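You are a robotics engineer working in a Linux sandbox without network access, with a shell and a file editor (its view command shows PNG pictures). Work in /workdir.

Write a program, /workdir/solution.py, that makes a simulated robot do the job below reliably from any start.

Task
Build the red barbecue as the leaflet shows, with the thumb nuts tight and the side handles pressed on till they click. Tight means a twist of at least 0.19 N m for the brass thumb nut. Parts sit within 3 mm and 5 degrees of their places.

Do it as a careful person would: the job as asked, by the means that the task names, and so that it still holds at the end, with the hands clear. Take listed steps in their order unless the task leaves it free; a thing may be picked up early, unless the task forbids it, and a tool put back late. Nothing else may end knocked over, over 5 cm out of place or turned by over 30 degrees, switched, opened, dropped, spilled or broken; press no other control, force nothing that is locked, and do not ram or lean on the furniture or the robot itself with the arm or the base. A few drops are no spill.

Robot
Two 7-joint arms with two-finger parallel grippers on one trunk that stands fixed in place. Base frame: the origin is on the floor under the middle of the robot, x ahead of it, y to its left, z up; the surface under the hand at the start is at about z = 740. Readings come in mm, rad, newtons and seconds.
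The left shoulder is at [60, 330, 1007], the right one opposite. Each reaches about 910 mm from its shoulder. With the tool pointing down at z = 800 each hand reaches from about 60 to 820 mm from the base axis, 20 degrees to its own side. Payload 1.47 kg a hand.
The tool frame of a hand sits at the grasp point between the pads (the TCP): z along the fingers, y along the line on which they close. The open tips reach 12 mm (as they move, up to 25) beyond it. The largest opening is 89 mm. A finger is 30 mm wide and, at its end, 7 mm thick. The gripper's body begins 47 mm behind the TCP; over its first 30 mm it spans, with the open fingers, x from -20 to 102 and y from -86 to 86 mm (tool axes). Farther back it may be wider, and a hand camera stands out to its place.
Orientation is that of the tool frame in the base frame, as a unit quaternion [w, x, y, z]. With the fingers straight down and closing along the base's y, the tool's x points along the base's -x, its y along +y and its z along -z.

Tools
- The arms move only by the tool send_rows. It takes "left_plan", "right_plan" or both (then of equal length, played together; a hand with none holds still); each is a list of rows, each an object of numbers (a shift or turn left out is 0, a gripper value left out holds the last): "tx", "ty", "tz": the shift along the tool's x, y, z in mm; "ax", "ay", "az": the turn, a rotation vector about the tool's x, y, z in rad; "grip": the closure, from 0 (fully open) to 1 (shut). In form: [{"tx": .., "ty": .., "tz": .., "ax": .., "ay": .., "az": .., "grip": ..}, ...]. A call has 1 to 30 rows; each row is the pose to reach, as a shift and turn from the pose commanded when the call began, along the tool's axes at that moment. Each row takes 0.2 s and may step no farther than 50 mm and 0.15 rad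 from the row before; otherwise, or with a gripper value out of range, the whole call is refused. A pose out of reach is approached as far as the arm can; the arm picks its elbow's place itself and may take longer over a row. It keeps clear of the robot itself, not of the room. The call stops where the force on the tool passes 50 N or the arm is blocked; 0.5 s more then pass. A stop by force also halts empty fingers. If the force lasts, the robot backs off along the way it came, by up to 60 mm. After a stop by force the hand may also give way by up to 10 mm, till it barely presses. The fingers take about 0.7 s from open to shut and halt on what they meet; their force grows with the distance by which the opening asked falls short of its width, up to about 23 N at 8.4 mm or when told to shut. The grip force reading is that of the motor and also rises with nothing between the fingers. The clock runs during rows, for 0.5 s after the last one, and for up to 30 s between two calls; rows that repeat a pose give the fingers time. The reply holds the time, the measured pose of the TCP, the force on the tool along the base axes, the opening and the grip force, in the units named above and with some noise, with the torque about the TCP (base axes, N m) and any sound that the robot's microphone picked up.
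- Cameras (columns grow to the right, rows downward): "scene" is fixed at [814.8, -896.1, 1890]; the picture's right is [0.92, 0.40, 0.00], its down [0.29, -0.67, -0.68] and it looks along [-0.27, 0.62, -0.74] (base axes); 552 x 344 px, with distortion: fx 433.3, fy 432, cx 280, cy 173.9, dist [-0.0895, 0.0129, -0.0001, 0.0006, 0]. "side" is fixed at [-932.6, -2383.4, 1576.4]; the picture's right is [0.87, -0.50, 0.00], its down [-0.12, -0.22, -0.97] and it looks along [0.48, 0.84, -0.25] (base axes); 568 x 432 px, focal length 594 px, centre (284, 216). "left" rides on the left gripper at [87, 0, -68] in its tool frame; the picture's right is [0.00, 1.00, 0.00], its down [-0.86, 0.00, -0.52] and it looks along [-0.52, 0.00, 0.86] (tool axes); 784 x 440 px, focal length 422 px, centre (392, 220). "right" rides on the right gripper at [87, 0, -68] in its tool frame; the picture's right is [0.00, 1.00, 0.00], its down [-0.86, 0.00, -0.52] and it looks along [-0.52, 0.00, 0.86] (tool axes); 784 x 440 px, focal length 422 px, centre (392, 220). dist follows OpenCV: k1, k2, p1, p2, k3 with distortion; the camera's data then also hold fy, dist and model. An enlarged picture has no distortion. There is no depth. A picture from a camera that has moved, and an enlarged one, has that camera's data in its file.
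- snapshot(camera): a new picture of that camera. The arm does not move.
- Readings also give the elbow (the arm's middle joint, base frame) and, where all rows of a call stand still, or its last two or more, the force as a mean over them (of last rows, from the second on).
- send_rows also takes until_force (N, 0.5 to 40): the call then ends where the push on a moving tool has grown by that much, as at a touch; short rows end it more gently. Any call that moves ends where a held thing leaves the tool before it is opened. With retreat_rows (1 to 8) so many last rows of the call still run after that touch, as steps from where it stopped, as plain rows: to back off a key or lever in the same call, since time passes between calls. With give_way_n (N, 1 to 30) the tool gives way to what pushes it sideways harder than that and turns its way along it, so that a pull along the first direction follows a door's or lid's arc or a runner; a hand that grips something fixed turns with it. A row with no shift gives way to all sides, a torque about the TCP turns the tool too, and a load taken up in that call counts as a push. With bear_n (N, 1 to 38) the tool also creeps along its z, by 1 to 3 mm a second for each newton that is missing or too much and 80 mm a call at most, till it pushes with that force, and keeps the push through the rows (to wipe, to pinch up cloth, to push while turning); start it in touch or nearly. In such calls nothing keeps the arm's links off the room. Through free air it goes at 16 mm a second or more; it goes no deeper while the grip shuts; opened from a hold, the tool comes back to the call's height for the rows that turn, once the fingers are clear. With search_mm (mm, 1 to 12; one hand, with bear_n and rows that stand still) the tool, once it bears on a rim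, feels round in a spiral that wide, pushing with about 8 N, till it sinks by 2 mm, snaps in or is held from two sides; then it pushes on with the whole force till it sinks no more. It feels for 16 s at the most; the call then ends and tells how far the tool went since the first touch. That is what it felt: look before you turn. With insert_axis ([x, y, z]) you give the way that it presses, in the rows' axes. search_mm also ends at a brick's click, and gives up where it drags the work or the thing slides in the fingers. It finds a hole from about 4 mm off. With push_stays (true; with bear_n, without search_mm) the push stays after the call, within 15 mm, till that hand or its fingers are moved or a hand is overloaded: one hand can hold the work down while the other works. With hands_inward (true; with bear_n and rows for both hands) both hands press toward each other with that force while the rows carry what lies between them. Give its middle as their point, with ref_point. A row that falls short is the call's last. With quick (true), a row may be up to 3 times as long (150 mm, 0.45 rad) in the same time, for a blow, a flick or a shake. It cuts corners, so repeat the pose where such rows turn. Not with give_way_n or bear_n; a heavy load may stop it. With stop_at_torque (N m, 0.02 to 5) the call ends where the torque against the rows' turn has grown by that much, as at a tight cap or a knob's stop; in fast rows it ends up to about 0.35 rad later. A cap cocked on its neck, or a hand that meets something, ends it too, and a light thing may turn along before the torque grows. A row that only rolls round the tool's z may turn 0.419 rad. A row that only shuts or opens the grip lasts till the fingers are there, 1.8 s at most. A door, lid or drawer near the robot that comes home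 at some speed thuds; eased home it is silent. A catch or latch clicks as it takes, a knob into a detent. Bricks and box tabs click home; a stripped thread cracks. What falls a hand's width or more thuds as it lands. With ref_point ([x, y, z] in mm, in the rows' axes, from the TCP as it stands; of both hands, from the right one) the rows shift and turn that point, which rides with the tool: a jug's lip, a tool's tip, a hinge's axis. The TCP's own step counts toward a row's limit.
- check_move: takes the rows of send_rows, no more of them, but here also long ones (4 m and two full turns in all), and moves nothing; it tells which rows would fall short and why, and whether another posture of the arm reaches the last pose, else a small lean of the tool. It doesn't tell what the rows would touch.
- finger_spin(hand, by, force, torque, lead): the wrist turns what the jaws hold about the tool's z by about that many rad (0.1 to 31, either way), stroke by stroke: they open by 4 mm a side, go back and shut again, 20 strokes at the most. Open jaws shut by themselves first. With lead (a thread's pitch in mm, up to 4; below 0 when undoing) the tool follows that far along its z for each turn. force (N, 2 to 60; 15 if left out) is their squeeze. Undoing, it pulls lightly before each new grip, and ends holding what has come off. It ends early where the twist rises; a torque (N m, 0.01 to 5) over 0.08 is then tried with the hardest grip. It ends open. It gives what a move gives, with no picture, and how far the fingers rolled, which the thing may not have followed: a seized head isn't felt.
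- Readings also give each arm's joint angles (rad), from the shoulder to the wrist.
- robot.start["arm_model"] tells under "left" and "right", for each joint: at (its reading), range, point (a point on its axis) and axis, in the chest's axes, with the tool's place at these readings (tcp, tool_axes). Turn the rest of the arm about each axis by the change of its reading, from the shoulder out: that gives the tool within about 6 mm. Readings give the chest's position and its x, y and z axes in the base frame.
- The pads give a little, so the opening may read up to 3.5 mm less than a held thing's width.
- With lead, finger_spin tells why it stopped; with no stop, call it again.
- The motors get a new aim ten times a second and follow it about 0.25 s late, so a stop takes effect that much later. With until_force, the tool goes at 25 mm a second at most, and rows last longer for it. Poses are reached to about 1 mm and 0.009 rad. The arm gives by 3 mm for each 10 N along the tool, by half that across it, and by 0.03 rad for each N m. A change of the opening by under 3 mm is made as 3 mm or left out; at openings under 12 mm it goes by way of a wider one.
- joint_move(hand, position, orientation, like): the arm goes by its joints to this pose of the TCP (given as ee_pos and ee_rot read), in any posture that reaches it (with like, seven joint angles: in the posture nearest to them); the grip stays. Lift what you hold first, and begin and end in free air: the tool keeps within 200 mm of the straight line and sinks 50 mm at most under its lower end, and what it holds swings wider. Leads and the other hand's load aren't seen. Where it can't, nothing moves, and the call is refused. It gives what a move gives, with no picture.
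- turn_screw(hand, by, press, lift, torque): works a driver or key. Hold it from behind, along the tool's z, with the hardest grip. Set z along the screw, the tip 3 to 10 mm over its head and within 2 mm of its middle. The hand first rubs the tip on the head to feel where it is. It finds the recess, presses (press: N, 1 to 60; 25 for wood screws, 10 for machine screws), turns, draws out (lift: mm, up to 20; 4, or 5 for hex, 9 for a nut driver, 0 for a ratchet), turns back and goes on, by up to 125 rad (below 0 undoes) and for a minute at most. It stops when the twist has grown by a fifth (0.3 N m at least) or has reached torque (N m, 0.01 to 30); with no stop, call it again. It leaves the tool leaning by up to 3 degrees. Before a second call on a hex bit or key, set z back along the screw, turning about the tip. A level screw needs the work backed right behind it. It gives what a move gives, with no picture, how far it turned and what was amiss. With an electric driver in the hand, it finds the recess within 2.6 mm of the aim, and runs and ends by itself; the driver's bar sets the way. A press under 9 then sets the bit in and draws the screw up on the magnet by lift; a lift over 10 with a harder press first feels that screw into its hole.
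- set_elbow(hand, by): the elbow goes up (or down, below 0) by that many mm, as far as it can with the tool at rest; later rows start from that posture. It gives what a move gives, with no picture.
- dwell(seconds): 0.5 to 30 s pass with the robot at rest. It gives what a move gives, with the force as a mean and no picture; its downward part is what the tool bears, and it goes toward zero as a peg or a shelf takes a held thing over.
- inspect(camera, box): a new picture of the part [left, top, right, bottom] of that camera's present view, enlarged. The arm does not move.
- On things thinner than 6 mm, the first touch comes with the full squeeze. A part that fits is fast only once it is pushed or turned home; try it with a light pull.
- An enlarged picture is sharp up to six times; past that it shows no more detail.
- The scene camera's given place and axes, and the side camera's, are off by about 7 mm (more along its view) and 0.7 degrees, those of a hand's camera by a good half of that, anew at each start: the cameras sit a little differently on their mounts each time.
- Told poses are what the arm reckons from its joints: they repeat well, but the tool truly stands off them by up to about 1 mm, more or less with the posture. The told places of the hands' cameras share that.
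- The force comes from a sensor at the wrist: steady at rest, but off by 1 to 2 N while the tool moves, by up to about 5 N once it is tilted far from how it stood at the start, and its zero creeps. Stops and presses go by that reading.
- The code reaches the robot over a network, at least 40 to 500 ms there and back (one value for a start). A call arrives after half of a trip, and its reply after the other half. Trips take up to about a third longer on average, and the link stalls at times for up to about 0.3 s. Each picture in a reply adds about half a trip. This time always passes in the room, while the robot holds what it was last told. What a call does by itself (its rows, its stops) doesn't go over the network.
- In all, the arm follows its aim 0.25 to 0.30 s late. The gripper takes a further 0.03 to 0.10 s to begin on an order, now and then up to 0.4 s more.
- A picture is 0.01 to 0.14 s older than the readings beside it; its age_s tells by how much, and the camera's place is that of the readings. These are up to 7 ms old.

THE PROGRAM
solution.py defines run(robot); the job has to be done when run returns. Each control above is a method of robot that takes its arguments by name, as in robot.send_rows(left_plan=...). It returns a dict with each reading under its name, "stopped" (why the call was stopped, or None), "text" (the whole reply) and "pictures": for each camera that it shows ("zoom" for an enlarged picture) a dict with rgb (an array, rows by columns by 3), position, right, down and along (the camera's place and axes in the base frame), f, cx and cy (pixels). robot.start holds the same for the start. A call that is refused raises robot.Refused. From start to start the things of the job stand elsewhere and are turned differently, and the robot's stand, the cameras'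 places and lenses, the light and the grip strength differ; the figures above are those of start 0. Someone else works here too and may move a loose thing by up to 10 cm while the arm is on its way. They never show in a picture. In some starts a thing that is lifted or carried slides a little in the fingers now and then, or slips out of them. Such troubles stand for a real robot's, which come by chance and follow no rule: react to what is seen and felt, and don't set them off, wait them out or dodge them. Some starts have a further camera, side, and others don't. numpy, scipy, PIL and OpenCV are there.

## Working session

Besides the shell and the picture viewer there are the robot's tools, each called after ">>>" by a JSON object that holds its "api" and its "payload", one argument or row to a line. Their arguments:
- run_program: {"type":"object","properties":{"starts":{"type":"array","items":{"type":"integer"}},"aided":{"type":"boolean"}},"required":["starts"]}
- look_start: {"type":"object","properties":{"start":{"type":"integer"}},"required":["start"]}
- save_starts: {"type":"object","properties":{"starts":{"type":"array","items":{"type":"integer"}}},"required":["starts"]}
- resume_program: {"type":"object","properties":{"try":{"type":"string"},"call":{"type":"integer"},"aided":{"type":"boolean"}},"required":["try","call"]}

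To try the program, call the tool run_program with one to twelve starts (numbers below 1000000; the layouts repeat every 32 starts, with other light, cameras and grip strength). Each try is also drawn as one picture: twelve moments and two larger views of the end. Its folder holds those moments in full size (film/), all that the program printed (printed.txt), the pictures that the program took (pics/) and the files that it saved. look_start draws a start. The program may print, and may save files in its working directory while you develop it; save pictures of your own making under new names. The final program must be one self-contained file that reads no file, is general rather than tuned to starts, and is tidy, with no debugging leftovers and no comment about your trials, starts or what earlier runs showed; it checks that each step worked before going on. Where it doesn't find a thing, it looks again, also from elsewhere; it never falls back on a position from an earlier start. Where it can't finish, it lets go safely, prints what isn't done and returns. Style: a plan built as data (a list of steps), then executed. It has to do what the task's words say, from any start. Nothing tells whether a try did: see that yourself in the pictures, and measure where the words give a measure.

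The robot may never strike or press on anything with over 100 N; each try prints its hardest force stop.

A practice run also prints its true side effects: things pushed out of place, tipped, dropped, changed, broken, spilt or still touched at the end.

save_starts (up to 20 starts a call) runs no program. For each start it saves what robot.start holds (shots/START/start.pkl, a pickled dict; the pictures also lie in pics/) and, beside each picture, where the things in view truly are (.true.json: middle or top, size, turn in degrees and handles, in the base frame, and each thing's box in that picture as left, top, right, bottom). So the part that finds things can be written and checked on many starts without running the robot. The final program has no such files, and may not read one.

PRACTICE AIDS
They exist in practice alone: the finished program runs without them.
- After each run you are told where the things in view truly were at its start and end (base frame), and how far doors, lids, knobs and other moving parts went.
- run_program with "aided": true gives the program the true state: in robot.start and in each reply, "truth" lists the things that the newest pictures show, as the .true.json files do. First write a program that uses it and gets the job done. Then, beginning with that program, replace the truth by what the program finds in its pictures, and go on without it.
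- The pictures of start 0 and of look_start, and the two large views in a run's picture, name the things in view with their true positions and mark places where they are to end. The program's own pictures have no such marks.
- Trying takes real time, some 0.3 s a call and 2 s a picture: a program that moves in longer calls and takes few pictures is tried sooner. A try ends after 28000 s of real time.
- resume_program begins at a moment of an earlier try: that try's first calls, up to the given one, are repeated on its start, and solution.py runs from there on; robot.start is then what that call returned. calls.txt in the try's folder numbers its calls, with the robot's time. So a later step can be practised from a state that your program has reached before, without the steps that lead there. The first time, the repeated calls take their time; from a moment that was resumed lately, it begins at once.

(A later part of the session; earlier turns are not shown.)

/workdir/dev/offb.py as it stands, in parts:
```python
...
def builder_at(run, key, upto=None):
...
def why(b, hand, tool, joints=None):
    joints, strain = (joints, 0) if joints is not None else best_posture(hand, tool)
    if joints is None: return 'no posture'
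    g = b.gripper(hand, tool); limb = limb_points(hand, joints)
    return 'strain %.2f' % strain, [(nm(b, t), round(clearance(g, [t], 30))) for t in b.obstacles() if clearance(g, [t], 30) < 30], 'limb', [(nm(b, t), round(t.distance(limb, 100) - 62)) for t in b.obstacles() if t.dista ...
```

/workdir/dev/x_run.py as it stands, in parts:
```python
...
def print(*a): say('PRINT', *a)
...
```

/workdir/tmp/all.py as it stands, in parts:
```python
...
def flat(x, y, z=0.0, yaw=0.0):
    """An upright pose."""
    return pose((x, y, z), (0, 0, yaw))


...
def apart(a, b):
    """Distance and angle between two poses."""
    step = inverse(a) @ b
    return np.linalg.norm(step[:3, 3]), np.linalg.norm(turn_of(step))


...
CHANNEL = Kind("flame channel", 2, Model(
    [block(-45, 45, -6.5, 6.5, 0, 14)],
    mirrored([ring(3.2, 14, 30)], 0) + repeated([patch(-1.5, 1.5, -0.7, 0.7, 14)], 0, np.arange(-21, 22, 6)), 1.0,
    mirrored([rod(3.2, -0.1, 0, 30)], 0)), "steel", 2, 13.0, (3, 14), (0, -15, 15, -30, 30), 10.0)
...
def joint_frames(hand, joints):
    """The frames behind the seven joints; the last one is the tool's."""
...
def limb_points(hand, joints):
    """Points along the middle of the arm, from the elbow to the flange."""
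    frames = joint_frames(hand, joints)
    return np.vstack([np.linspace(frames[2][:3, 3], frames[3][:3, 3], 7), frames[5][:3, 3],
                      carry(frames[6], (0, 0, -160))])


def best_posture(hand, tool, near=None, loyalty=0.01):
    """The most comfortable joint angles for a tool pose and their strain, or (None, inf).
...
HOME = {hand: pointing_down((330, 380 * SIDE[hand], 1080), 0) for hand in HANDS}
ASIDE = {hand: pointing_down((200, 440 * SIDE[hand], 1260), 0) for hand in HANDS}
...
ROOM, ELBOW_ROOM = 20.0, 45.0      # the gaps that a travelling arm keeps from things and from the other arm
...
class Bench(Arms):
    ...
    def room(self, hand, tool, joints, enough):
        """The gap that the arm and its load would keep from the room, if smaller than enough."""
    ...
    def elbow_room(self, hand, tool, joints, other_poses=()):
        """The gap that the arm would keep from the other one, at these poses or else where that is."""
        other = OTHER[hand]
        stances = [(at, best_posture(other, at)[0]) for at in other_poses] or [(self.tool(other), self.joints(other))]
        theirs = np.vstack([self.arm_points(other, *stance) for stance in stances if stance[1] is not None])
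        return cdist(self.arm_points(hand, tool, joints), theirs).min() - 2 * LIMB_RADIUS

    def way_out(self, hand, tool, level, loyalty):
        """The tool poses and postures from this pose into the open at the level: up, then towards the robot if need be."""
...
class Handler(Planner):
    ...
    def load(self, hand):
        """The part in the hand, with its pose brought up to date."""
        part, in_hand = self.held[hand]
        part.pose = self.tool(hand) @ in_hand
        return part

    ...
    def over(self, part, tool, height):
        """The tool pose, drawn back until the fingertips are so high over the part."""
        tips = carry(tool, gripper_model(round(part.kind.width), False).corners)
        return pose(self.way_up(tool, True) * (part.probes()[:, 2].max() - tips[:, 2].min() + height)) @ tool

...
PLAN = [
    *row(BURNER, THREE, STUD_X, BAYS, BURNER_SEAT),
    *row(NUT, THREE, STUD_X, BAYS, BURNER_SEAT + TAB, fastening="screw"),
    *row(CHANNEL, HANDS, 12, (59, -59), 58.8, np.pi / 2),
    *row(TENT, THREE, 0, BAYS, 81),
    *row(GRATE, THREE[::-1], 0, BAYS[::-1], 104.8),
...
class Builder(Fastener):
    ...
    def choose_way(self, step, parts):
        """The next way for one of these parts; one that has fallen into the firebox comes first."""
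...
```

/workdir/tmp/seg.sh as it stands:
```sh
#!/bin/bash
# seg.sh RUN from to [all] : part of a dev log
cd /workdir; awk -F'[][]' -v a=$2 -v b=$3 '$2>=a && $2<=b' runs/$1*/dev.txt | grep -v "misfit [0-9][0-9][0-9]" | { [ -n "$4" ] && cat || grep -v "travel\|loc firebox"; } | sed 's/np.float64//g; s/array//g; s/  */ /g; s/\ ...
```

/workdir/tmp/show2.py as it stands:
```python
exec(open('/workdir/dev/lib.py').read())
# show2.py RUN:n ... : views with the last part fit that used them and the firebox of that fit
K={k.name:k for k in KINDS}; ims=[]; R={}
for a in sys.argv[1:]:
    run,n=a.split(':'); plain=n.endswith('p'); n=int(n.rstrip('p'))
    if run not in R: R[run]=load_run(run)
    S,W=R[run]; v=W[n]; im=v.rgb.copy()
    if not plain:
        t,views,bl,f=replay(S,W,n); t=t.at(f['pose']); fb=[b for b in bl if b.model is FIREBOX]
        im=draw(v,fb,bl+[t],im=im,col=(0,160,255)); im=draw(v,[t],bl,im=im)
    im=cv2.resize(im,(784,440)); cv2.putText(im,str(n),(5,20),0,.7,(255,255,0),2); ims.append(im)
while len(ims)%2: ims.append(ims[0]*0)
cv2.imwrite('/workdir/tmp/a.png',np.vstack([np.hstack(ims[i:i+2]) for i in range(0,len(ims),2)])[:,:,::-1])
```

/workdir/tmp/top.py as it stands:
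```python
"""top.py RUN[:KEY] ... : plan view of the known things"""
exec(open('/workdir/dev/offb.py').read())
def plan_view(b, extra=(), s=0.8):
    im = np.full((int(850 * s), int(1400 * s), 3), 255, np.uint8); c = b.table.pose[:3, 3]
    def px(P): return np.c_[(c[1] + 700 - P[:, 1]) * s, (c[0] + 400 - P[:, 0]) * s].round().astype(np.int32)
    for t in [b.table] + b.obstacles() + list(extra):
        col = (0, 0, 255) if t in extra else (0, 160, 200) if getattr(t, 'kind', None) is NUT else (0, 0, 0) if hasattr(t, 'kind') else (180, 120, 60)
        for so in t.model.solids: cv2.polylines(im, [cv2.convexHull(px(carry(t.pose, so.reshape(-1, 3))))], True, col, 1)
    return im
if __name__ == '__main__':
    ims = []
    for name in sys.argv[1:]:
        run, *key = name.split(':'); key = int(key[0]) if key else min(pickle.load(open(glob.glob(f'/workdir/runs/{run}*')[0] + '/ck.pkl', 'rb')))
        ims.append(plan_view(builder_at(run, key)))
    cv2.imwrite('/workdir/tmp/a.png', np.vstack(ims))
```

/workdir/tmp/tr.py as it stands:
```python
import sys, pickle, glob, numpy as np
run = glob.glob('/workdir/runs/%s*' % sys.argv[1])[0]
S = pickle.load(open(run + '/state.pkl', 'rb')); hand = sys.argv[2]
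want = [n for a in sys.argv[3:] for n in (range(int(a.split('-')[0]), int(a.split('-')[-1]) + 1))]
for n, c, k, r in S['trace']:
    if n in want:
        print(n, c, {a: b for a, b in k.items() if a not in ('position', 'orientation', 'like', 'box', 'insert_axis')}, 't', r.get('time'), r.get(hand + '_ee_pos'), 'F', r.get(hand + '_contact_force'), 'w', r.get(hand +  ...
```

```bash
cd /workdir; cat > tmp/q4.py <<'EOF'
exec(open('/workdir/dev/offb.py').read())
def explain(b, hand, goal):
    start = b.aim[hand]
    print(hand, 'from', start[:3,3].round(), 'to', goal[:3,3].round(), 'elbow now', round(b.elbow_room(hand, start, b.joints(hand))))
    joints = best_posture(hand, goal, b.joints(hand))[0]
    if joints is None: print('no posture'); return
    print(' goal elbow', round(b.elbow_room(hand, goal, joints)), why(b, hand, goal))
    for level in sorted({start[2, 3], goal[2, 3], *np.arange(min(start[2, 3], goal[2, 3]) + 30, 1210, 30)}):
        out = b.way_out(hand, start, level, 1.0); into = b.way_out(hand, goal, level, 0.01)
        if not (out and into): print('  ', round(level), 'out', bool(out), 'into', bool(into)); continue
        (first, leaving), (last, arriving) = out[-1], into[-1]
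        count = int(max(apart(first, last)[0] / 30, np.abs(arriving - leaving).max() / 0.12)) + 2
        swing = [(joint_frames(hand, j)[-1], j) for j in np.linspace(leaving, arriving, count)[1:-1]]
        print('  ', round(level), 'elbow out', [round(b.elbow_room(hand, *s)) for s in out], 'swing', round(min([99]+[b.elbow_room(hand, *s) for s in swing])), 'into', [round(b.elbow_room(hand, *s)) for s in into], 'room', round(min([99]+[b.room(hand, *s, ROOM) for s in swing])))
if __name__ == '__main__':
    b = builder_at('039_start277', 143)
    explain(b, 'left', HOME['left']); explain(b, 'right', HOME['right']); explain(b, 'right', ASIDE['right'])
    print(limb_points('left', b.joints('left')).round()); print(limb_points('right', b.joints('right')).round())
EOF
python3 tmp/q4.py; tmp/seg.sh 039_start276 400 470 all | cut -c1-200 | grep -v "loc firebox" | head -50;  tmp/seg.sh 039_start271 684 735 all | cut -c1-200 | grep -v "loc firebox" | head -40
```

```text
left from [ 297. -276.  882.] to [ 330.  380. 1080.] elbow now 47
 goal elbow 411 ('strain 0.00', [], 'limb', [], 'off', 411)
   882 elbow out [47, 47] swing -31 into [411, 411] room 20
   912 elbow out [31, 31] swing -39 into [411, 411] room 20
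   942 elbow out [8, 8] swing -43 into [411, 411] room 20
   972 elbow out [-13, -13] swing -52 into [411, 411] room 20
   1002 elbow out [-36, -36] swing -57 into [411, 411] room 20
   1032 elbow out [-59, -59] swing -66 into [411, 411] room 20
   1062 elbow out [-72, -72] swing -73 into [411, 411] room 20
   1080 elbow out [-75, -75] swing -78 into [411, 411] room 20
   1092 elbow out [-81, -81] swing -77 into [411, 411] room 20
   1122 elbow out [-82, -82] swing -68 into [411, 411] room 20
   1152 elbow out [-79, -79] swing -77 into [411, 411] room 20
   1182 elbow out [-87, -87] swing -73 into [411, 411] room 20
right from [ 579. -201.  790.] to [ 330. -380. 1080.] elbow now 47
 goal elbow 24 ('strain 0.00', [], 'limb', [], 'off', 24)
   790 out False into True
   820 elbow out [47, 47] swing 23 into [24, 24] room 20
   850 elbow out [47, 47] swing 23 into [24, 24] room 20
   880 elbow out [47, 47] swing 24 into [24, 24] room 20
   910 elbow out [47, 47] swing 24 into [24, 24] room 20
   940 elbow out [47, 47] swing 24 into [24, 24] room 20
   970 elbow out [47, 47] swing 25 into [24, 24] room 20
   1000 elbow out [47, 47] swing 25 into [24, 24] room 20
   1030 elbow out [47, 47] swing 26 into [24, 24] room 20
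   1060 elbow out [47, 47] swing 27 into [24, 24] room 20
   1080 elbow out [47, 47] swing 28 into [24, 24] room 20
   1090 elbow out [47, 47] swing 33 into [29, 29] room 20
   1120 elbow out [47, 47] swing 47 into [45, 45] room 20
   1150 elbow out [47, 47] swing 47 into [47, 47] room 20
   1180 elbow out [47, 47] swing 47 into [47, 47] room 20
right from [ 579. -201.  790.] to [ 200. -440. 1260.] elbow now 47
 goal elbow 47 ('strain 0.00', [], 'limb', [], 'off', 47)
   790 out False into True
   820 elbow out [47, 47] swing 47 into [47, 47] room 20
   850 elbow out [47, 47] swing 47 into [47, 47] room 20
   880 elbow out [47, 47] swing 47 into [47, 47] room 20
   910 elbow out [47, 47] swing 47 into [47, 47] room 20
   940 elbow out [47, 47] swing 47 into [47, 47] room 20
   970 elbow out [47, 47] swing 47 into [47, 47] room 20
   1000 elbow out [47, 47] swing 47 into [47, 47] room 20
   1030 elbow out [47, 47] swing 47 into [47, 47] room 20
   1060 elbow out [47, 47] swing 47 into [47, 47] room 20
   1090 elbow out [47, 47] swing 47 into [47, 47] room 20
   1120 elbow out [47, 47] swing 47 into [47, 47] room 20
   1150 elbow out [47, 47] swing 47 into [47, 47] room 20
   1180 elbow out [47, 47] swing 47 into [47, 47] room 20
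   1260 elbow out [47, 47] swing 47 into [47, 47] room 20
[[  68.  132. 1229.]
 [  88.  101. 1184.]
 [ 108.   70. 1138.]
 [ 128.   39. 1093.]
 [ 147.    8. 1047.]
 [ 167.  -23. 1002.]
 [ 187.  -54.  956.]
 [ 195.  -98. 1018.]
 [ 231. -160.  970.]]
[[ 236. -304. 1246.]
 [ 281. -291. 1211.]
 [ 326. -278. 1176.]
 [ 371. -265. 1141.]
 [ 416. -252. 1107.]
 [ 461. -238. 1072.]
 [ 506. -225. 1037.]
 [ 579. -202. 1037.]
 [ 579. -202.  950.]]
[401] took F [0.8 1.1 -0.5] w 12.9
[403] travel left [531. 279. 904.] err [0.35 0. ] q [0.1 0.1 0.2 2.1 -0.4 1. 2. ]
[405] loc flame channel [404, 405] 0.77/0.77 moved [2. 0. -0.9 -0.4 -4.3 6.5]
[410] loc flame channel [409, 410] 0.81/0.82 moved [-0.5 0.2 -0.6 0.8 2.7 -0.6]
[410] misfit 1.1 [-0.9 -0.5 0.4 2.7 -0.7 -0.7]
[414] loc flame channel [413, 414] 0.82/0.81 moved [-0.7 -0.4 0.2 -0.3 0.2 2.9]
[414] misfit 0.9 [-0.7 -0.4 0.2 -0.3 0.2 2.9]
[414] misfit 0.9 [-0.7 -0.4 0.2 -0.3 0.2 2.9]
[414] === STEP 7 right flame channel t 1399 cpu 88 real 1439
[414] WAY right cost 2.58 lean 0.50 from [322. 201. 740.] tilt 0.00 to [322. -39. 740.] DRAG
[418] === TROUBLE the right arm has no clear way to [305. 196. 813.] t 1436 cpu 112 real 1487
[418] PRINT Trying again, because the right arm has no clear way to [305. 196. 813.].
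[420] travel left [519. 209. 1114.] err [0.86 0. ] q [0.3 0.1 0.2 1.5 -0.4 1.7 2. ]
[422] travel left [363. 145. 1054.] err [0.6 0.01] q [-1.7 -1.4 0.9 1.7 0.9 2.5 2.5]
[424] travel left [407. 105. 1172.] err [0.43 0. ] q [-0.1 -0.5 0.5 2. 0.1 1.3 0.5]
[426] travel left [290. 112. 1057.] err [0.5 0. ] q [0.8 -0.6 -0.1 2.3 0. 1.4 -1.4]
[428] travel left [319. 294. 1054.] err [0.61 0. ] q [-0.2 -1. 0.5 2.5 0. 1.4 1.1]
[430] travel left [212. -6. 1057.] err [0.42 0. ] q [1. -0.4 0.2 2.2 0.1 1.3 0. ]
[431] review lost []
[433] travel right [323. 146. 952.] err [0.34 0. ] q [0.5 0.1 0.6 2.1 0.3 0.6 -0.7]
[437] travel right [213. 138. 917.] err [0.58 0. ] q [0.7 -0.1 0.7 2.4 -0.7 0.6 -1.8]
[440] travel left [330. 197. 959.] err [1.02 0.01] q [0.4 -0.7 0. 2.7 0. 1.1 -0.1]
[441] any way up 0.69/0.56 tilt 0.00
[441] CONFIRM flame channel True [434, 438, 441] from [323. 201. 747.] to [323. 200. 747.] tilt 0.00 cpu 5
[441] missing []
[441] LOOKED AGAIN flame channel missing [] cpu 120
[441] === STEP 7 right flame channel t 1483 cpu 120 real 1540
[441] WAY right cost 2.62 lean -0.50 from [323. 200. 740.] tilt 0.00 to [323. -40. 740.] DRAG
[444] === TROUBLE the right arm has no clear way to [306. 195. 813.] t 1515 cpu 144 real 1585
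[444] PRINT Trying again, because the right arm has no clear way to [306. 195. 813.].
[446] travel left [519. 210. 1114.] err [0.58 0.01] q [0.2 0.1 0.2 1.5 -0.4 1.7 2. ]
[448] travel left [363. 145. 1054.] err [0.34 0. ] q [-1.6 -1.4 0.9 1.8 0.9 2.5 2.5]
[450] travel left [407. 105. 1172.] err [0.74 0.01] q [-0.1 -0.5 0.5 2. 0.1 1.3 0.5]
[452] travel left [290. 112. 1057.] err [0.23 0. ] q [0.8 -0.6 -0.1 2.3 0. 1.4 -1.4]
[454] travel left [319. 294. 1054.] err [0.68 0. ] q [-0.2 -1. 0.5 2.5 0. 1.4 1.1]
[456] travel left [212. -6. 1057.] err [0.29 0. ] q [1. -0.5 0.2 2.2 0.1 1.3 0. ]
[457] review lost []
[459] travel right [323. 146. 952.] err [1.29 0. ] q [0.5 0.1 0.6 2.1 0.3 0.6 -0.8]
[463] travel right [213. 138. 917.] err [0.52 0. ] q [0.7 -0.1 0.7 2.4 -0.7 0.6 -1.8]
[466] travel left [330. 197. 959.] err [0.57 0.01] q [0.4 -0.7 0. 2.7 0. 1.1 -0.1]
[467] any way up 0.69/0.55 tilt 0.00
[467] CONFIRM flame channel True [460, 464, 467] from [323. 201. 747.] to [323. 200. 747.] tilt 0.00 cpu 4
[467] missing []
[467] LOOKED AGAIN flame channel missing [] cpu 151
[467] === STEP 7 right flame channel t 1563 cpu 151 real 1634
[467] WAY left cost 2.64 lean -0.50 from [323. 200. 740.] tilt 0.00 to [323. -40. 740.] DRAG
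[470] travel left [306. 195. 813.] err [0.23 0. ] q [1.4 -0.6 -0.8 3. -1.4 0.8 -1.1]
[684] any way up 0.58/0.61 tilt 1.46
[684] CONFIRM side handle True [680, 682, 684] from [849. 317. 751.] to [849. 317. 752.] tilt 1.46 cpu 4
[684] missing []
[684] LOOKED AGAIN side handle missing [] cpu 143
[684] === STEP 15 right side handle t 1759 cpu 143 real 1888
[684] WAY PASS left->right cost 3.27 from [848. 328. 751.] meet [461. 131. 1008.] to [555. -121. 819.]
[687] travel left [824. 322. 826.] err [0.46 0. ] q [-0. 0.9 0.1 1.2 0. 0.6 0.1]
[688] loc side handle [688] 0.60/0.52 moved [-0.4 -0.2 1.1 -0.4 -0.7 0.1]
[692] took F [-1.8 0.9 -1. ] w 24.4
[694] travel left [450. 161. 1022.] err [0.36 0. ] q [1.5 -0.8 -1.2 2.3 0.1 1. -1.1]
[696] === TROUBLE the right arm has no clear way to the other t 1785 cpu 145 real 1914
[696] PRINT Trying again, because the right arm has no clear way to the other.
[699] travel left [824. 316. 805.] err [0.88 0.01] q [0. 1. -0.1 1.2 0.2 0.6 0.1]
[707] travel left [542. 73. 1114.] err [0.72 0.01] q [0.9 0.6 -0.4 0.9 -0.1 1.9 2. ]
[709] travel left [754. 388. 1054.] err [0.39 0. ] q [-0.1 0.5 0. 1.3 0. 1. -0.1]
[711] travel left [647. 459. 1024.] err [0.62 0. ] q [-1.6 0.4 1.4 2. 0.1 0.6 -0.9]
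[713] travel left [736. 339. 970.] err [0.71 0. ] q [-1.1 0.8 1.2 2. -0. 0. -0.9]
[716] travel left [551. 349. 1024.] err [1.02 0. ] q [-0.1 -0.3 0.1 2.5 0.1 0.3 -0.2]
[718] travel left [747. 50. 982.] err [0.35 0. ] q [0.7 0.8 -0.3 1. -0.2 1.1 -2.1]
[722] travel left [801. 341. 1024.] err [0.69 0. ] q [-0.4 0.6 0.4 1.4 0.3 0.7 -0.8]
[723] review lost []
[724] travel left [790. 417. 940.] err [0.55 0. ] q [-0.6 1. 0.7 1. 0.1 1.1 -1.4]
[726] travel left [781. 433. 927.] err [0.49 0. ] q [-0.4 0.9 0.3 0.9 0.2 1.2 1.8]
[728] travel left [732. 317. 940.] err [0.43 0. ] q [0. 0.4 0. 2. -0.1 0.1 0.1]
[729] any way up 0.58/0.64 tilt 1.49
[729] CONFIRM side handle True [725, 727, 729] from [848. 317. 751.] to [849. 317. 752.] tilt 1.49 cpu 4
[729] missing []
[729] LOOKED AGAIN side handle missing [] cpu 152
[729] === STEP 15 right side handle t 1846 cpu 152 real 1979
[729] WAY PASS left->right cost 4.33 from [848. 328. 751.] meet [455. 136. 1002.] to [555. -121. 819.]
[732] travel left [824. 320. 825.] err [0.47 0. ] q [-0. 0.9 0. 1.2 -0. 0.6 0.2]
[733] loc side handle [733] 0.60/0.54 moved [-0.4 0.1 1. 0.5 -0.8 -2.1]
```

```bash
cd /workdir; cat > tmp/q5.py <<'EOF'
__name__='x'
exec(open('/workdir/tmp/q4.py').read())
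b = builder_at('039_start276', 414)
way = b.choose_way(PLAN[7], [p for p in b.parts if p.kind is CHANNEL and not p.step])
print(way.hand, way.dragged, way.cost)
b2 = builder_at('039_start276', 418)
part = way.part
b2.state['right_gripper_width']=0
goal = b2.over(part, part.pose @ way.hold @ flat(0,0,-40), 30)
explain(b2, 'right', goal)
print(b2.aim['left'][:3,3])
print(limb_points('right', best_posture('right', goal)[0]).round(), best_posture('right', goal), best_posture('right', goal, b2.joints('right')))
EOF
python3 tmp/q5.py; python3 tmp/top.py 039_start276:414
```

```text
right True 2.5785057026371234
right from [ 330. -380. 1080.] to [305. 196. 813.] elbow now 411
 goal elbow 27 ('strain 0.03', [('firebox', 29), ('knobs', 9), ('warming rack', 25)], 'limb', [], 'off', 27)
   813 elbow out [411, 411] swing 99 into [27, 196] room 20
   843 elbow out [411, 411] swing 91 into [35, 56] room -10
   873 elbow out [411, 411] swing 84 into [46, 46] room 12
   903 elbow out [411, 411] swing 89 into [50, 50] room 20
   933 elbow out [411, 411] swing 99 into [59, 59] room 20
   963 elbow out [411, 411] swing 99 into [65, 65] room 20
   993 elbow out [411, 411] swing 99 into [73, 73] room 20
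   1023 elbow out [411, 411] swing 99 into [84, 84] room 20
   1053 elbow out [411, 411] swing 99 into [92, 92] room 20
   1080 elbow out [411, 411] swing 99 into [101, 101] room 20
   1083 elbow out [411, 411] swing 99 into [103, 103] room 20
   1113 elbow out [411, 411] swing 99 into [117, 117] room 20
   1143 elbow out [411, 411] swing 99 into [132, 132] room 20
   1173 elbow out [411, 411] swing 99 into [126, 126] room 20
   1203 elbow out [411, 411] swing 99 into [122, 122] room 20
[ 200.  440. 1260.]
[[  12. -133. 1225.]
 [  40.  -96. 1190.]
 [  68.  -59. 1154.]
 [  96.  -22. 1118.]
 [ 124.   15. 1083.]
 [ 152.   52. 1047.]
 [ 179.   89. 1011.]
 [ 192.  162. 1030.]
 [ 232.  174.  953.]] (array([ 2.  ,  0.62, -0.81,  2.08,  0.  ,  0.35,  1.05]), np.float64(0.030750471174535512)) (array([ 1.96,  0.59, -0.77,  2.07, -0.08,  0.35,  1.11]), np.float64(0.11852533903757807))
```

View /workdir/tmp/a.png

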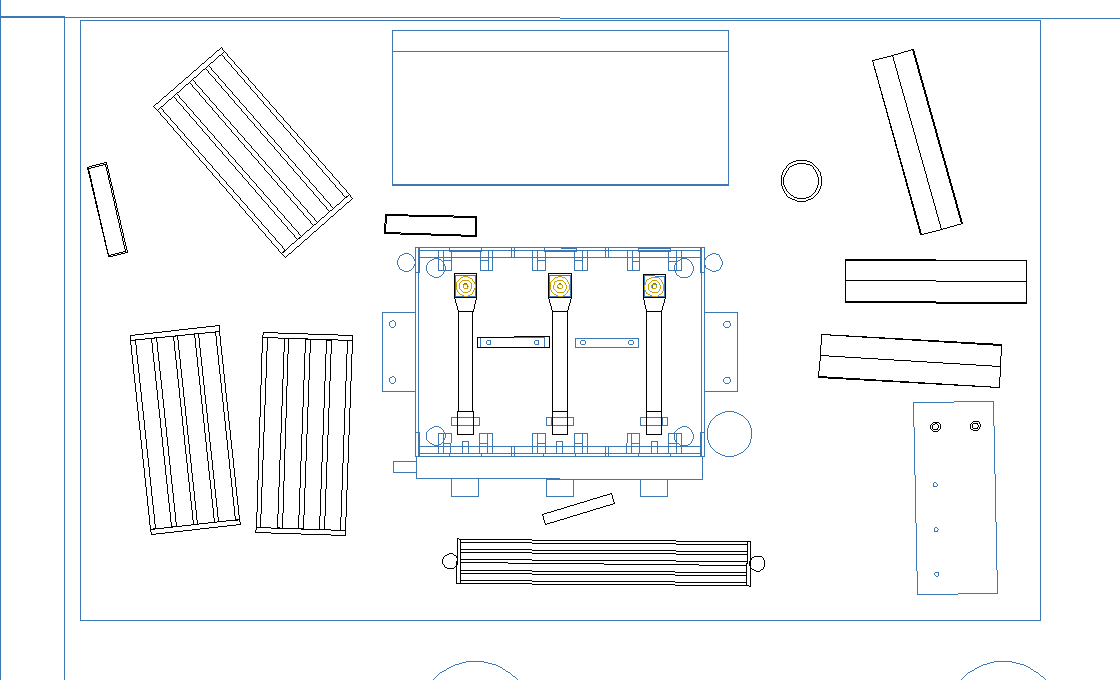

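```bash
cd /workdir; tmp/seg.sh 039_start272 392 450 | grep -v "missing\|review\|PRINT\|LOOKED\|any way" | head -24; python3 tmp/tr.py 039_start272 left 400-404 | cut -c1-200; echo; tmp/seg.sh 039_start270 535 620 | grep -v "missing\|review\|PRINT\|LOOKED\|any way" | head -40; echo;  tmp/seg.sh 039_start276 670 740 | grep -v "missing\|review\|PRINT\|LOOKED\|any way" | head -24; python3 tmp/tr.py 039_start276 left 680-684 | cut -c1-200; echo; tmp/seg.sh 039_start274 362 410 | grep -v "PRINT\|any way" | head -24
```

```text
[392] loc flame channel [391, 392] 0.76/0.76 moved [0.4 0. -0.1 -0.1 -0.7 0.5]
[392] misfit 0.9 [0.6 0.7 0.2 3. 0.2 -0.5]
[396] loc flame channel [395, 396] 0.75/0.73 moved [0.6 0.7 0.1 0.4 0. 0.4]
[396] misfit 0.9 [0.6 0.7 0.1 0.4 0. 0.4]
[396] misfit 0.9 [0.6 0.7 0.1 0.4 0. 0.4]
[396] === STEP 7 right flame channel t 1308 cpu 107 real 1388
[396] WAY left cost 1.15 lean 0.75 from [352. 1. 740.] tilt 0.00 to [320. -31. 740.] DRAG
[402] loc flame channel [402] 0.81/0.81 moved [0.2 0.1 0.9 -0.7 -2.1 1.5]
[403] === TROUBLE the left hand was stopped: stopped in row 9 (left hand): the force on the tool changed by as much as was asked; the commanded pose now lies on the row's line, as far along as the tool got t 1348 cpu 132 real 1441
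[427] CONFIRM flame channel True [421, 424, 427] from [351. 1. 747.] to [352. 0. 747.] tilt 0.00 cpu 4
[427] === STEP 7 right flame channel t 1399 cpu 139 real 1496
[427] WAY left cost 3.42 lean 0.90 from [352. 0. 740.] tilt 0.00 to [561. 61. 799.] direct
[435] loc flame channel [435] 0.76/0.76 moved [0.1 1. 0.1 -0.2 -0. 3.4]
[440] took F [0.3 0.2 -1. ] w 12.7
[446] loc flame channel [444, 446] 0.76/0.76 moved [-0. -0.3 -1. -4.3 -1.8 -4.6]
400 joint_move {'hand': 'left'} t 1343.2 [321.4, -10.4, 902.4] F [0.2, -0.5, -0.3] w 0.0 g 22.6  
401 send_rows {} t 1344.8 [321.3, -11.0, 812.4] F [0.2, -0.5, -0.5] w 0.0 g 22.6  
402 snapshot {'camera': 'left'} t None None F None w None g None  
403 send_rows {'until_force': 8} t 1347.7 [340.0, -4.3, 796.2] F [-2.0, -0.3, -1.9] w 0.0 g 22.4 stopped in row 9 (left hand): the force on the tool changed by as much 
404 send_rows {} t 1349.0 [340.2, -4.2, 796.6] F [-3.5, 0.1, -1.3] w 5.9 g 0.2  

[535] loc grate [535] 0.75/0.75 moved [1.5 -0.7 0.1 -0.3 1.7 0.1]
[539] took F [-0.3 -1.2 -8.4] w 59.2
[543] loc grate [542, 543] 0.52/0.49 moved [0.5 0.3 -0.1 -16.7 -0.4 -0.9]
[548] loc grate [547, 548] 0.55/0.57 moved [-7.2 -0.1 0.4 2.5 2.3 2.1]
[548] misfit 7.0 [-6.9 -0.2 -0.7 -6.2 -3.7 -4.4]
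[554] loc grate [553, 554] 0.51/0.36 moved [-0.8 0.1 0.3 0.1 38.3 -2. ]
[554] misfit 6.4 [0.2 0.2 0.6 -0.1 -46. 0.2]
[559] send_rows stopped: None | the left tool went since the first touch: [7.5, -1.0, 0.3] / hardest press of base, trunk or arm so far: 55 N / stops so far: 1 ('left', ([3.1, 6.7, -0.5]), (869.6))
[561] loc grate [560, 561] 0.49/0.51 moved [-0.4 0.1 0.3 4.1 41.4 0.7]
[561] misfit 9.6 [7.4 -0.7 1. 10.3 -41.4 2.8]
[566] send_rows stopped: stopped in row 2 (left hand): it sank and bears again, or is held from two sides | the left tool went since the first touch: [-5.6, 1.5, -3.4] / hardest press of base, trunk or arm so far: 55 N / stops so 
[568] loc grate [567, 568] 0.54/0.53 moved [0.6 0.2 0.7 -3.5 8.2 1.7]
[568] misfit 7.9 [-7.9 0.2 -0.7 -5.1 -1.6 6.4]
[569] === TROUBLE the grate doesn't go into its seat t 1532 cpu 134 real 1720
[595] CONFIRM grate True [591, 593, 595] from [252. -121. 746.] to [252. -122. 746.] tilt 0.00 cpu 5
[595] === STEP 11 right grate t 1575 cpu 142 real 1775
[595] WAY left cost 0.37 lean 0.00 from [252. -122. 740.] tilt 0.00 to [543. 86. 845.] direct
[602] loc grate [602] 0.72/0.48 moved [0.3 0.2 0.3 0.3 1.4 -1.5]
[606] took F [-0.1 -1.1 -8.9] w 59.2
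[612] loc grate [610, 612] 0.50/0.49 moved [0.1 0.5 -0.1 8.5 4.7 -7.1]
[617] loc grate [616, 617] 0.57/0.45 moved [-0.5 0.5 0.3 2. 2.3 0.4]
[617] misfit 1.3 [-0.5 -0.2 -0.8 4.5 -3.1 -2.2]

[670] send_rows stopped: None | ('left', ([-11.6, -3.4, 13.4]), (855.1))
[671] send_rows stopped: None | ('left', ([-14.8, -3.4, 24.9]), (853.0))
[673] === STEP 14 left side handle t 1995 cpu 198 real 2096
[673] misfit 3.5 [1.8 0.4 -2. 7.9 -16.5 0.6]
[673] WAY left cost 1.80 lean 0.02 from [520. 433. 817.] tilt 0.02 to [518. 432. 819.] direct
[680] loc side handle [680] 0.68/0.54 moved [-1.2 0.4 2.4 -0.1 2.1 -12.5]
[683] === TROUBLE the fingers met something on their way round the side handle t 2012 cpu 201 real 2111
[705] CONFIRM side handle True [701, 703, 705] from [518. 433. 831.] to [519. 433. 832.] tilt 0.01 cpu 6
[705] === STEP 14 left side handle t 2057 cpu 210 real 2156
[705] misfit 0.9 [-0. 0.5 1.5 13.8 4. -7.6]
[710] loc side handle [710] 0.73/0.72 moved [-0.5 0.9 -1. -2.4 0.1 0.4]
[713] send_rows stopped: None | heard: snap ('left', ([-10. , -2.4, 20.7]), (866.1))
[715] loc side handle [715] 0.75/0.56 moved [0.4 0.8 -0.7 -0.4 1.7 -3.7]
[715] misfit 1.2 [0.3 0.8 -0.7 -0.4 1.7 -3.7]
[715] misfit 1.2 [0.3 0.8 -0.7 -0.4 1.7 -3.7]
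[715] === STEP 15 right side handle t 2086 cpu 211 real 2179
[715] WAY left cost 0.85 lean -0.50 from [697. 790. 740.] tilt 0.00 to [675. 769. 740.] DRAG
[718] loc side handle [718] 0.76/0.61 moved [-0.5 0.8 0.6 1.6 1.9 -1. ]
[722] === STEP 15 right side handle t 2107 cpu 215 real 2197
[722] WAY left cost 1.29 lean 0.30 from [675. 769. 741.] tilt 0.00 to [518. 15. 819.] direct
[729] loc side handle [729] 0.70/0.68 moved [0.7 -0.1 -0.5 -0. -0.1 -3.9]
[733] took F [-1. -1.2 -2. ] w 23.9
[738] loc side handle [737, 738] 0.67/0.56 moved [0.2 0.3 -1.4 7.2 -1.8 0.9]
680 snapshot {'camera': 'left'} t None None F None w None g None  
681 send_rows {} t 2007.9 [519.0, 432.1, 896.8] F [-0.2, -0.1, -0.8] w 30.0 g 0.1  
682 send_rows {} t 2009.2 [518.1, 432.9, 878.6] F [-0.3, 0.1, -0.7] w 30.0 g 0.1  
683 send_rows {'until_force': 6} t 2011.8 [518.8, 432.9, 861.2] F [-0.7, 0.0, -0.2] w 30.0 g 0.2 stopped in row 8 (left hand): the force on the tool changed by as much 
684 send_rows {} t 2013.2 [518.8, 432.8, 861.2] F [-0.3, 0.0, -0.9] w 36.1 g 0.0  

[363] loc thumb nut [362, 363] 0.84/0.83 moved [-0.6 -0.1 -0.6 -0.1 -0. 0. ]
[363] misfit 0.9 [-0.6 -0.1 -0.6 -0.1 -0. -0. ]
[363] misfit 0.9 [-0.6 -0.1 -0.6 -0.1 -0. -0. ]
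[363] === STEP 6 left flame channel t 1156 cpu 75 real 1237
[363] WAY left cost 0.79 lean -0.10 from [308. 357. 740.] tilt 0.00 to [604. 205. 799.] direct
[370] loc flame channel [370] 0.90/0.87 moved [0.8 -1.8 0.6 0.3 0.7 2.3]
[372] === TROUBLE the fingers met something on their way round the flame channel t 1170 cpu 76 real 1249
[386] review lost [('grate', ([400., 458., 746.]))]
[392] CONFIRM flame channel True [388, 390, 392] from [309. 356. 747.] to [309. 356. 747.] tilt 0.00 cpu 4
[392] missing []
[392] LOOKED AGAIN flame channel missing [] cpu 85
[392] === STEP 6 left flame channel t 1205 cpu 85 real 1293
[392] WAY left cost 1.25 lean 0.20 from [309. 356. 740.] tilt 0.00 to [603. 205. 799.] direct
[397] loc flame channel [397] 0.84/0.76 moved [-0. -0.3 0.8 -0. -0.1 -1.6]
[401] took F [-0.7 0. -1.4] w 12.7
[405] loc flame channel [404, 405] 0.77/0.76 moved [-0. 0.6 0.3 5.9 0.7 5. ]
[410] loc flame channel [409, 410] 0.79/0.80 moved [0.2 -0.2 0. 0.9 -2.9 -0.1]
[410] misfit 1.0 [-0.6 0.7 0.2 -1.6 1.2 -1.9]
```

```bash
cd /workdir; cat > tmp/press.py <<'EOF'
import pickle, glob, sys, re
for d in sorted(glob.glob('/workdir/runs/%s*' % sys.argv[1])):
    S = pickle.load(open(d + '/state.pkl', 'rb')); last = ''
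    for n, c, k, r in S['trace']:
        m = [l for l in r['text'].split('\n') if 'hardest' in l or 'stops so far' in l]
        m = ' / '.join(m)
        if m and m != last: print(d.split('/')[-1], n, c, m, '|', r.get('stopped')); last = m
EOF
python3 tmp/press.py 03[789]; python3 tmp/tr.py 039_start270 left 540-570 | cut -c1-220
```

```text
037_start254 582 joint_move stops so far: 1, the hardest at 54 N | stopped (left hand): the force on the tool passed its limit at 54 N (the readings are from after the stop); the commanded pose is now the measured one
038_start260 399 joint_move hardest press of base, trunk or arm so far: 36 N / stops so far: 1 | stopped (right hand): the arm was blocked (hand on the other arm); the commanded pose is now the measured one
038_start260 400 send_rows hardest press of base, trunk or arm so far: 39 N / stops so far: 1 | None
039_start270 332 send_rows hardest press of base, trunk or arm so far: 55 N / stops so far: 1 | stopped in row 15 (right hand): the arm was blocked (forearm on something outside); the commanded pose is now the measured one
540 send_rows {} t 1477.3 [375.2, 514.4, 896.5] F [-0.3, -1.2, -8.4] w 59.2 g 26.3  
541 joint_move {'hand': 'left'} t 1479.3 [542.8, 83.6, 895.1] F [-0.5, -1.0, -8.4] w 59.2 g 27.1  
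542 snapshot {'camera': 'left'} t None None F None w None g None  
543 inspect {'camera': 'right'} t None None F None w None g None  
544 send_rows {} t 1482.2 [543.0, 84.8, 894.3] F [-0.1, -1.0, -8.3] w 59.2 g 27.0  
545 send_rows {'until_force': 8} t 1483.5 [542.5, 84.7, 879.8] F [-0.2, -0.8, -7.8] w 59.2 g 26.5  
546 send_rows {'until_force': 7} t 1487.3 [543.2, 84.4, 867.0] F [-0.1, -0.6, -5.3] w 59.2 g 26.8 stopped in row 16 (left hand): the force on the tool changed by as muc 
547 snapshot {'camera': 'left'} t None None F None w None g None  
548 inspect {'camera': 'right'} t None None F None w None g None  
549 send_rows {'until_force': 18} t 1490.3 [542.8, 84.7, 880.4] F [-0.1, -1.0, -8.4] w 59.2 g 26.8  
550 send_rows {} t 1491.3 [550.3, 85.2, 880.7] F [0.0, -1.6, -8.5] w 59.2 g 26.3  
551 send_rows {'until_force': 8} t 1492.2 [550.2, 84.8, 880.6] F [-0.1, -1.2, -8.4] w 59.2 g 26.9  
552 send_rows {'until_force': 7} t 1495.6 [550.4, 84.6, 868.9] F [-0.2, -0.7, -4.3] w 59.2 g 27.0 stopped in row 14 (left hand): the force on the tool changed by as muc 
553 snapshot {'camera': 'left'} t None None F None w None g None  
554 inspect {'camera': 'right'} t None None F None w None g None  
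555 send_rows {'until_force': 18} t 1498.5 [549.7, 84.4, 881.4] F [-0.2, -1.1, -8.5] w 59.2 g 27.1  
556 send_rows {} t 1499.5 [551.3, 84.1, 881.2] F [0.3, -1.0, -8.8] w 59.2 g 27.0  
557 send_rows {'until_force': 8} t 1500.5 [551.3, 84.5, 880.4] F [-0.1, -1.0, -8.6] w 59.2 g 26.9  
558 send_rows {'until_force': 7} t 1503.9 [551.6, 84.5, 869.5] F [0.0, -1.0, -5.5] w 59.2 g 26.3 stopped in row 14 (left hand): the force on the tool changed by as muc 
559 send_rows {'bear_n': 9.0, 'search_mm': 3} t 1512.7 [558.9, 83.6, 869.6] F [3.1, 6.7, -0.5] w 59.2 g 27.1  
560 snapshot {'camera': 'left'} t None None F None w None g None  
561 inspect {'camera': 'right'} t None None F None w None g None  
562 send_rows {'until_force': 18} t 1515.3 [554.5, 82.3, 874.4] F [0.0, 5.2, -8.6] w 59.2 g 26.6  
563 send_rows {} t 1516.3 [548.4, 82.5, 875.0] F [1.0, 4.8, -9.1] w 59.2 g 26.1  
564 send_rows {'until_force': 8} t 1517.2 [548.4, 82.4, 875.2] F [1.4, 5.0, -9.2] w 59.2 g 26.8  
565 send_rows {'until_force': 7} t 1519.2 [547.7, 83.5, 871.4] F [-0.5, -0.9, -8.1] w 59.2 g 26.6 stopped in row 7 (left hand): the force on the tool changed by as much 
566 send_rows {'bear_n': 9.0, 'search_mm': 3} t 1528.8 [544.0, 84.6, 868.3] F [1.2, -1.7, -5.4] w 59.2 g 27.0 stopped in row 2 (left hand): it sank and bears again, or is held from 
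567 snapshot {'camera': 'left'} t None None F None w None g None  
568 inspect {'camera': 'right'} t None None F None w None g None  
569 send_rows {'until_force': 18} t 1532.0 [544.7, 84.9, 881.9] F [-0.1, -0.9, -8.5] w 59.2 g 27.0  
570 send_rows {'until_force': 18} t 1533.8 [544.5, 84.5, 901.5] F [-0.3, -0.8, -8.0] w 59.2 g 27.1  
```

```bash
cd /workdir; python3 tmp/show2.py 039_start270:542 039_start270:543 039_start270:547 039_start270:548 039_start270:553 039_start270:554;  tmp/seg.sh 039_start270 540 569 all | cut -c1-150
```

```text
[541] travel left [543. 85. 896.] err [1.78 0.01] q [0.3 0.3 0.2 1.9 -0.1 1. 0.5]
[543] loc firebox [542] 0.78/0.75 moved [0.3 -0.5 0. 0. 0. -1.4]
[543] loc firebox [543] 0.54/0.52 moved [0.8 -0.9 0. 0. -0. 1. ]
[543] loc grate [542, 543] 0.52/0.49 moved [0.5 0.3 -0.1 -16.7 -0.4 -0.9]
[548] loc firebox [547] 0.66/0.67 moved [-0.1 0.2 -0. 0. 0. 1.8]
[548] loc firebox [548] 0.57/0.56 moved [0.7 0.1 0. 0. -0. -0.4]
[548] loc grate [547, 548] 0.55/0.57 moved [-7.2 -0.1 0.4 2.5 2.3 2.1]
[548] misfit 7.0 [-6.9 -0.2 -0.7 -6.2 -3.7 -4.4]
[554] loc firebox [553] 0.67/0.64 moved [-0.1 -0.2 -0. 0. 0. -1.2]
[554] loc firebox [554] 0.53/0.49 moved [0.9 -0.3 0. 0. -0. -0.9]
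[554] loc grate [553, 554] 0.51/0.36 moved [-0.8 0.1 0.3 0.1 38.3 -2. ]
[554] misfit 6.4 [0.2 0.2 0.6 -0.1 -46. 0.2]
[559] send_rows stopped: None | the left tool went since the first touch: [7.5, -1.0, 0.3] / hardest press of base, trunk or arm so far: 55 N / stops 
[561] loc firebox [560] 0.67/0.63 moved [0.1 -0.1 -0. 0. 0. 0. ]
[561] loc firebox [561] 0.53/0.48 moved [0.9 -0. 0. 0. -0. -0.7]
[561] loc grate [560, 561] 0.49/0.51 moved [-0.4 0.1 0.3 4.1 41.4 0.7]
[561] misfit 9.6 [7.4 -0.7 1. 10.3 -41.4 2.8]
[566] send_rows stopped: stopped in row 2 (left hand): it sank and bears again, or is held from two sides | the left tool went since the first touch: 
[568] loc firebox [567] 0.60/0.58 moved [-0.1 -0.3 -0. 0. 0. -0.4]
[568] loc firebox [568] 0.57/0.55 moved [1.2 0. 0. 0. -0. 2.3]
[568] loc grate [567, 568] 0.54/0.53 moved [0.6 0.2 0.7 -3.5 8.2 1.7]
[568] misfit 7.9 [-7.9 0.2 -0.7 -5.1 -1.6 6.4]
[569] === TROUBLE the grate doesn't go into its seat t 1532 cpu 134 real 1720
[569] PRINT Trying again, because the grate doesn't go into its seat.
```

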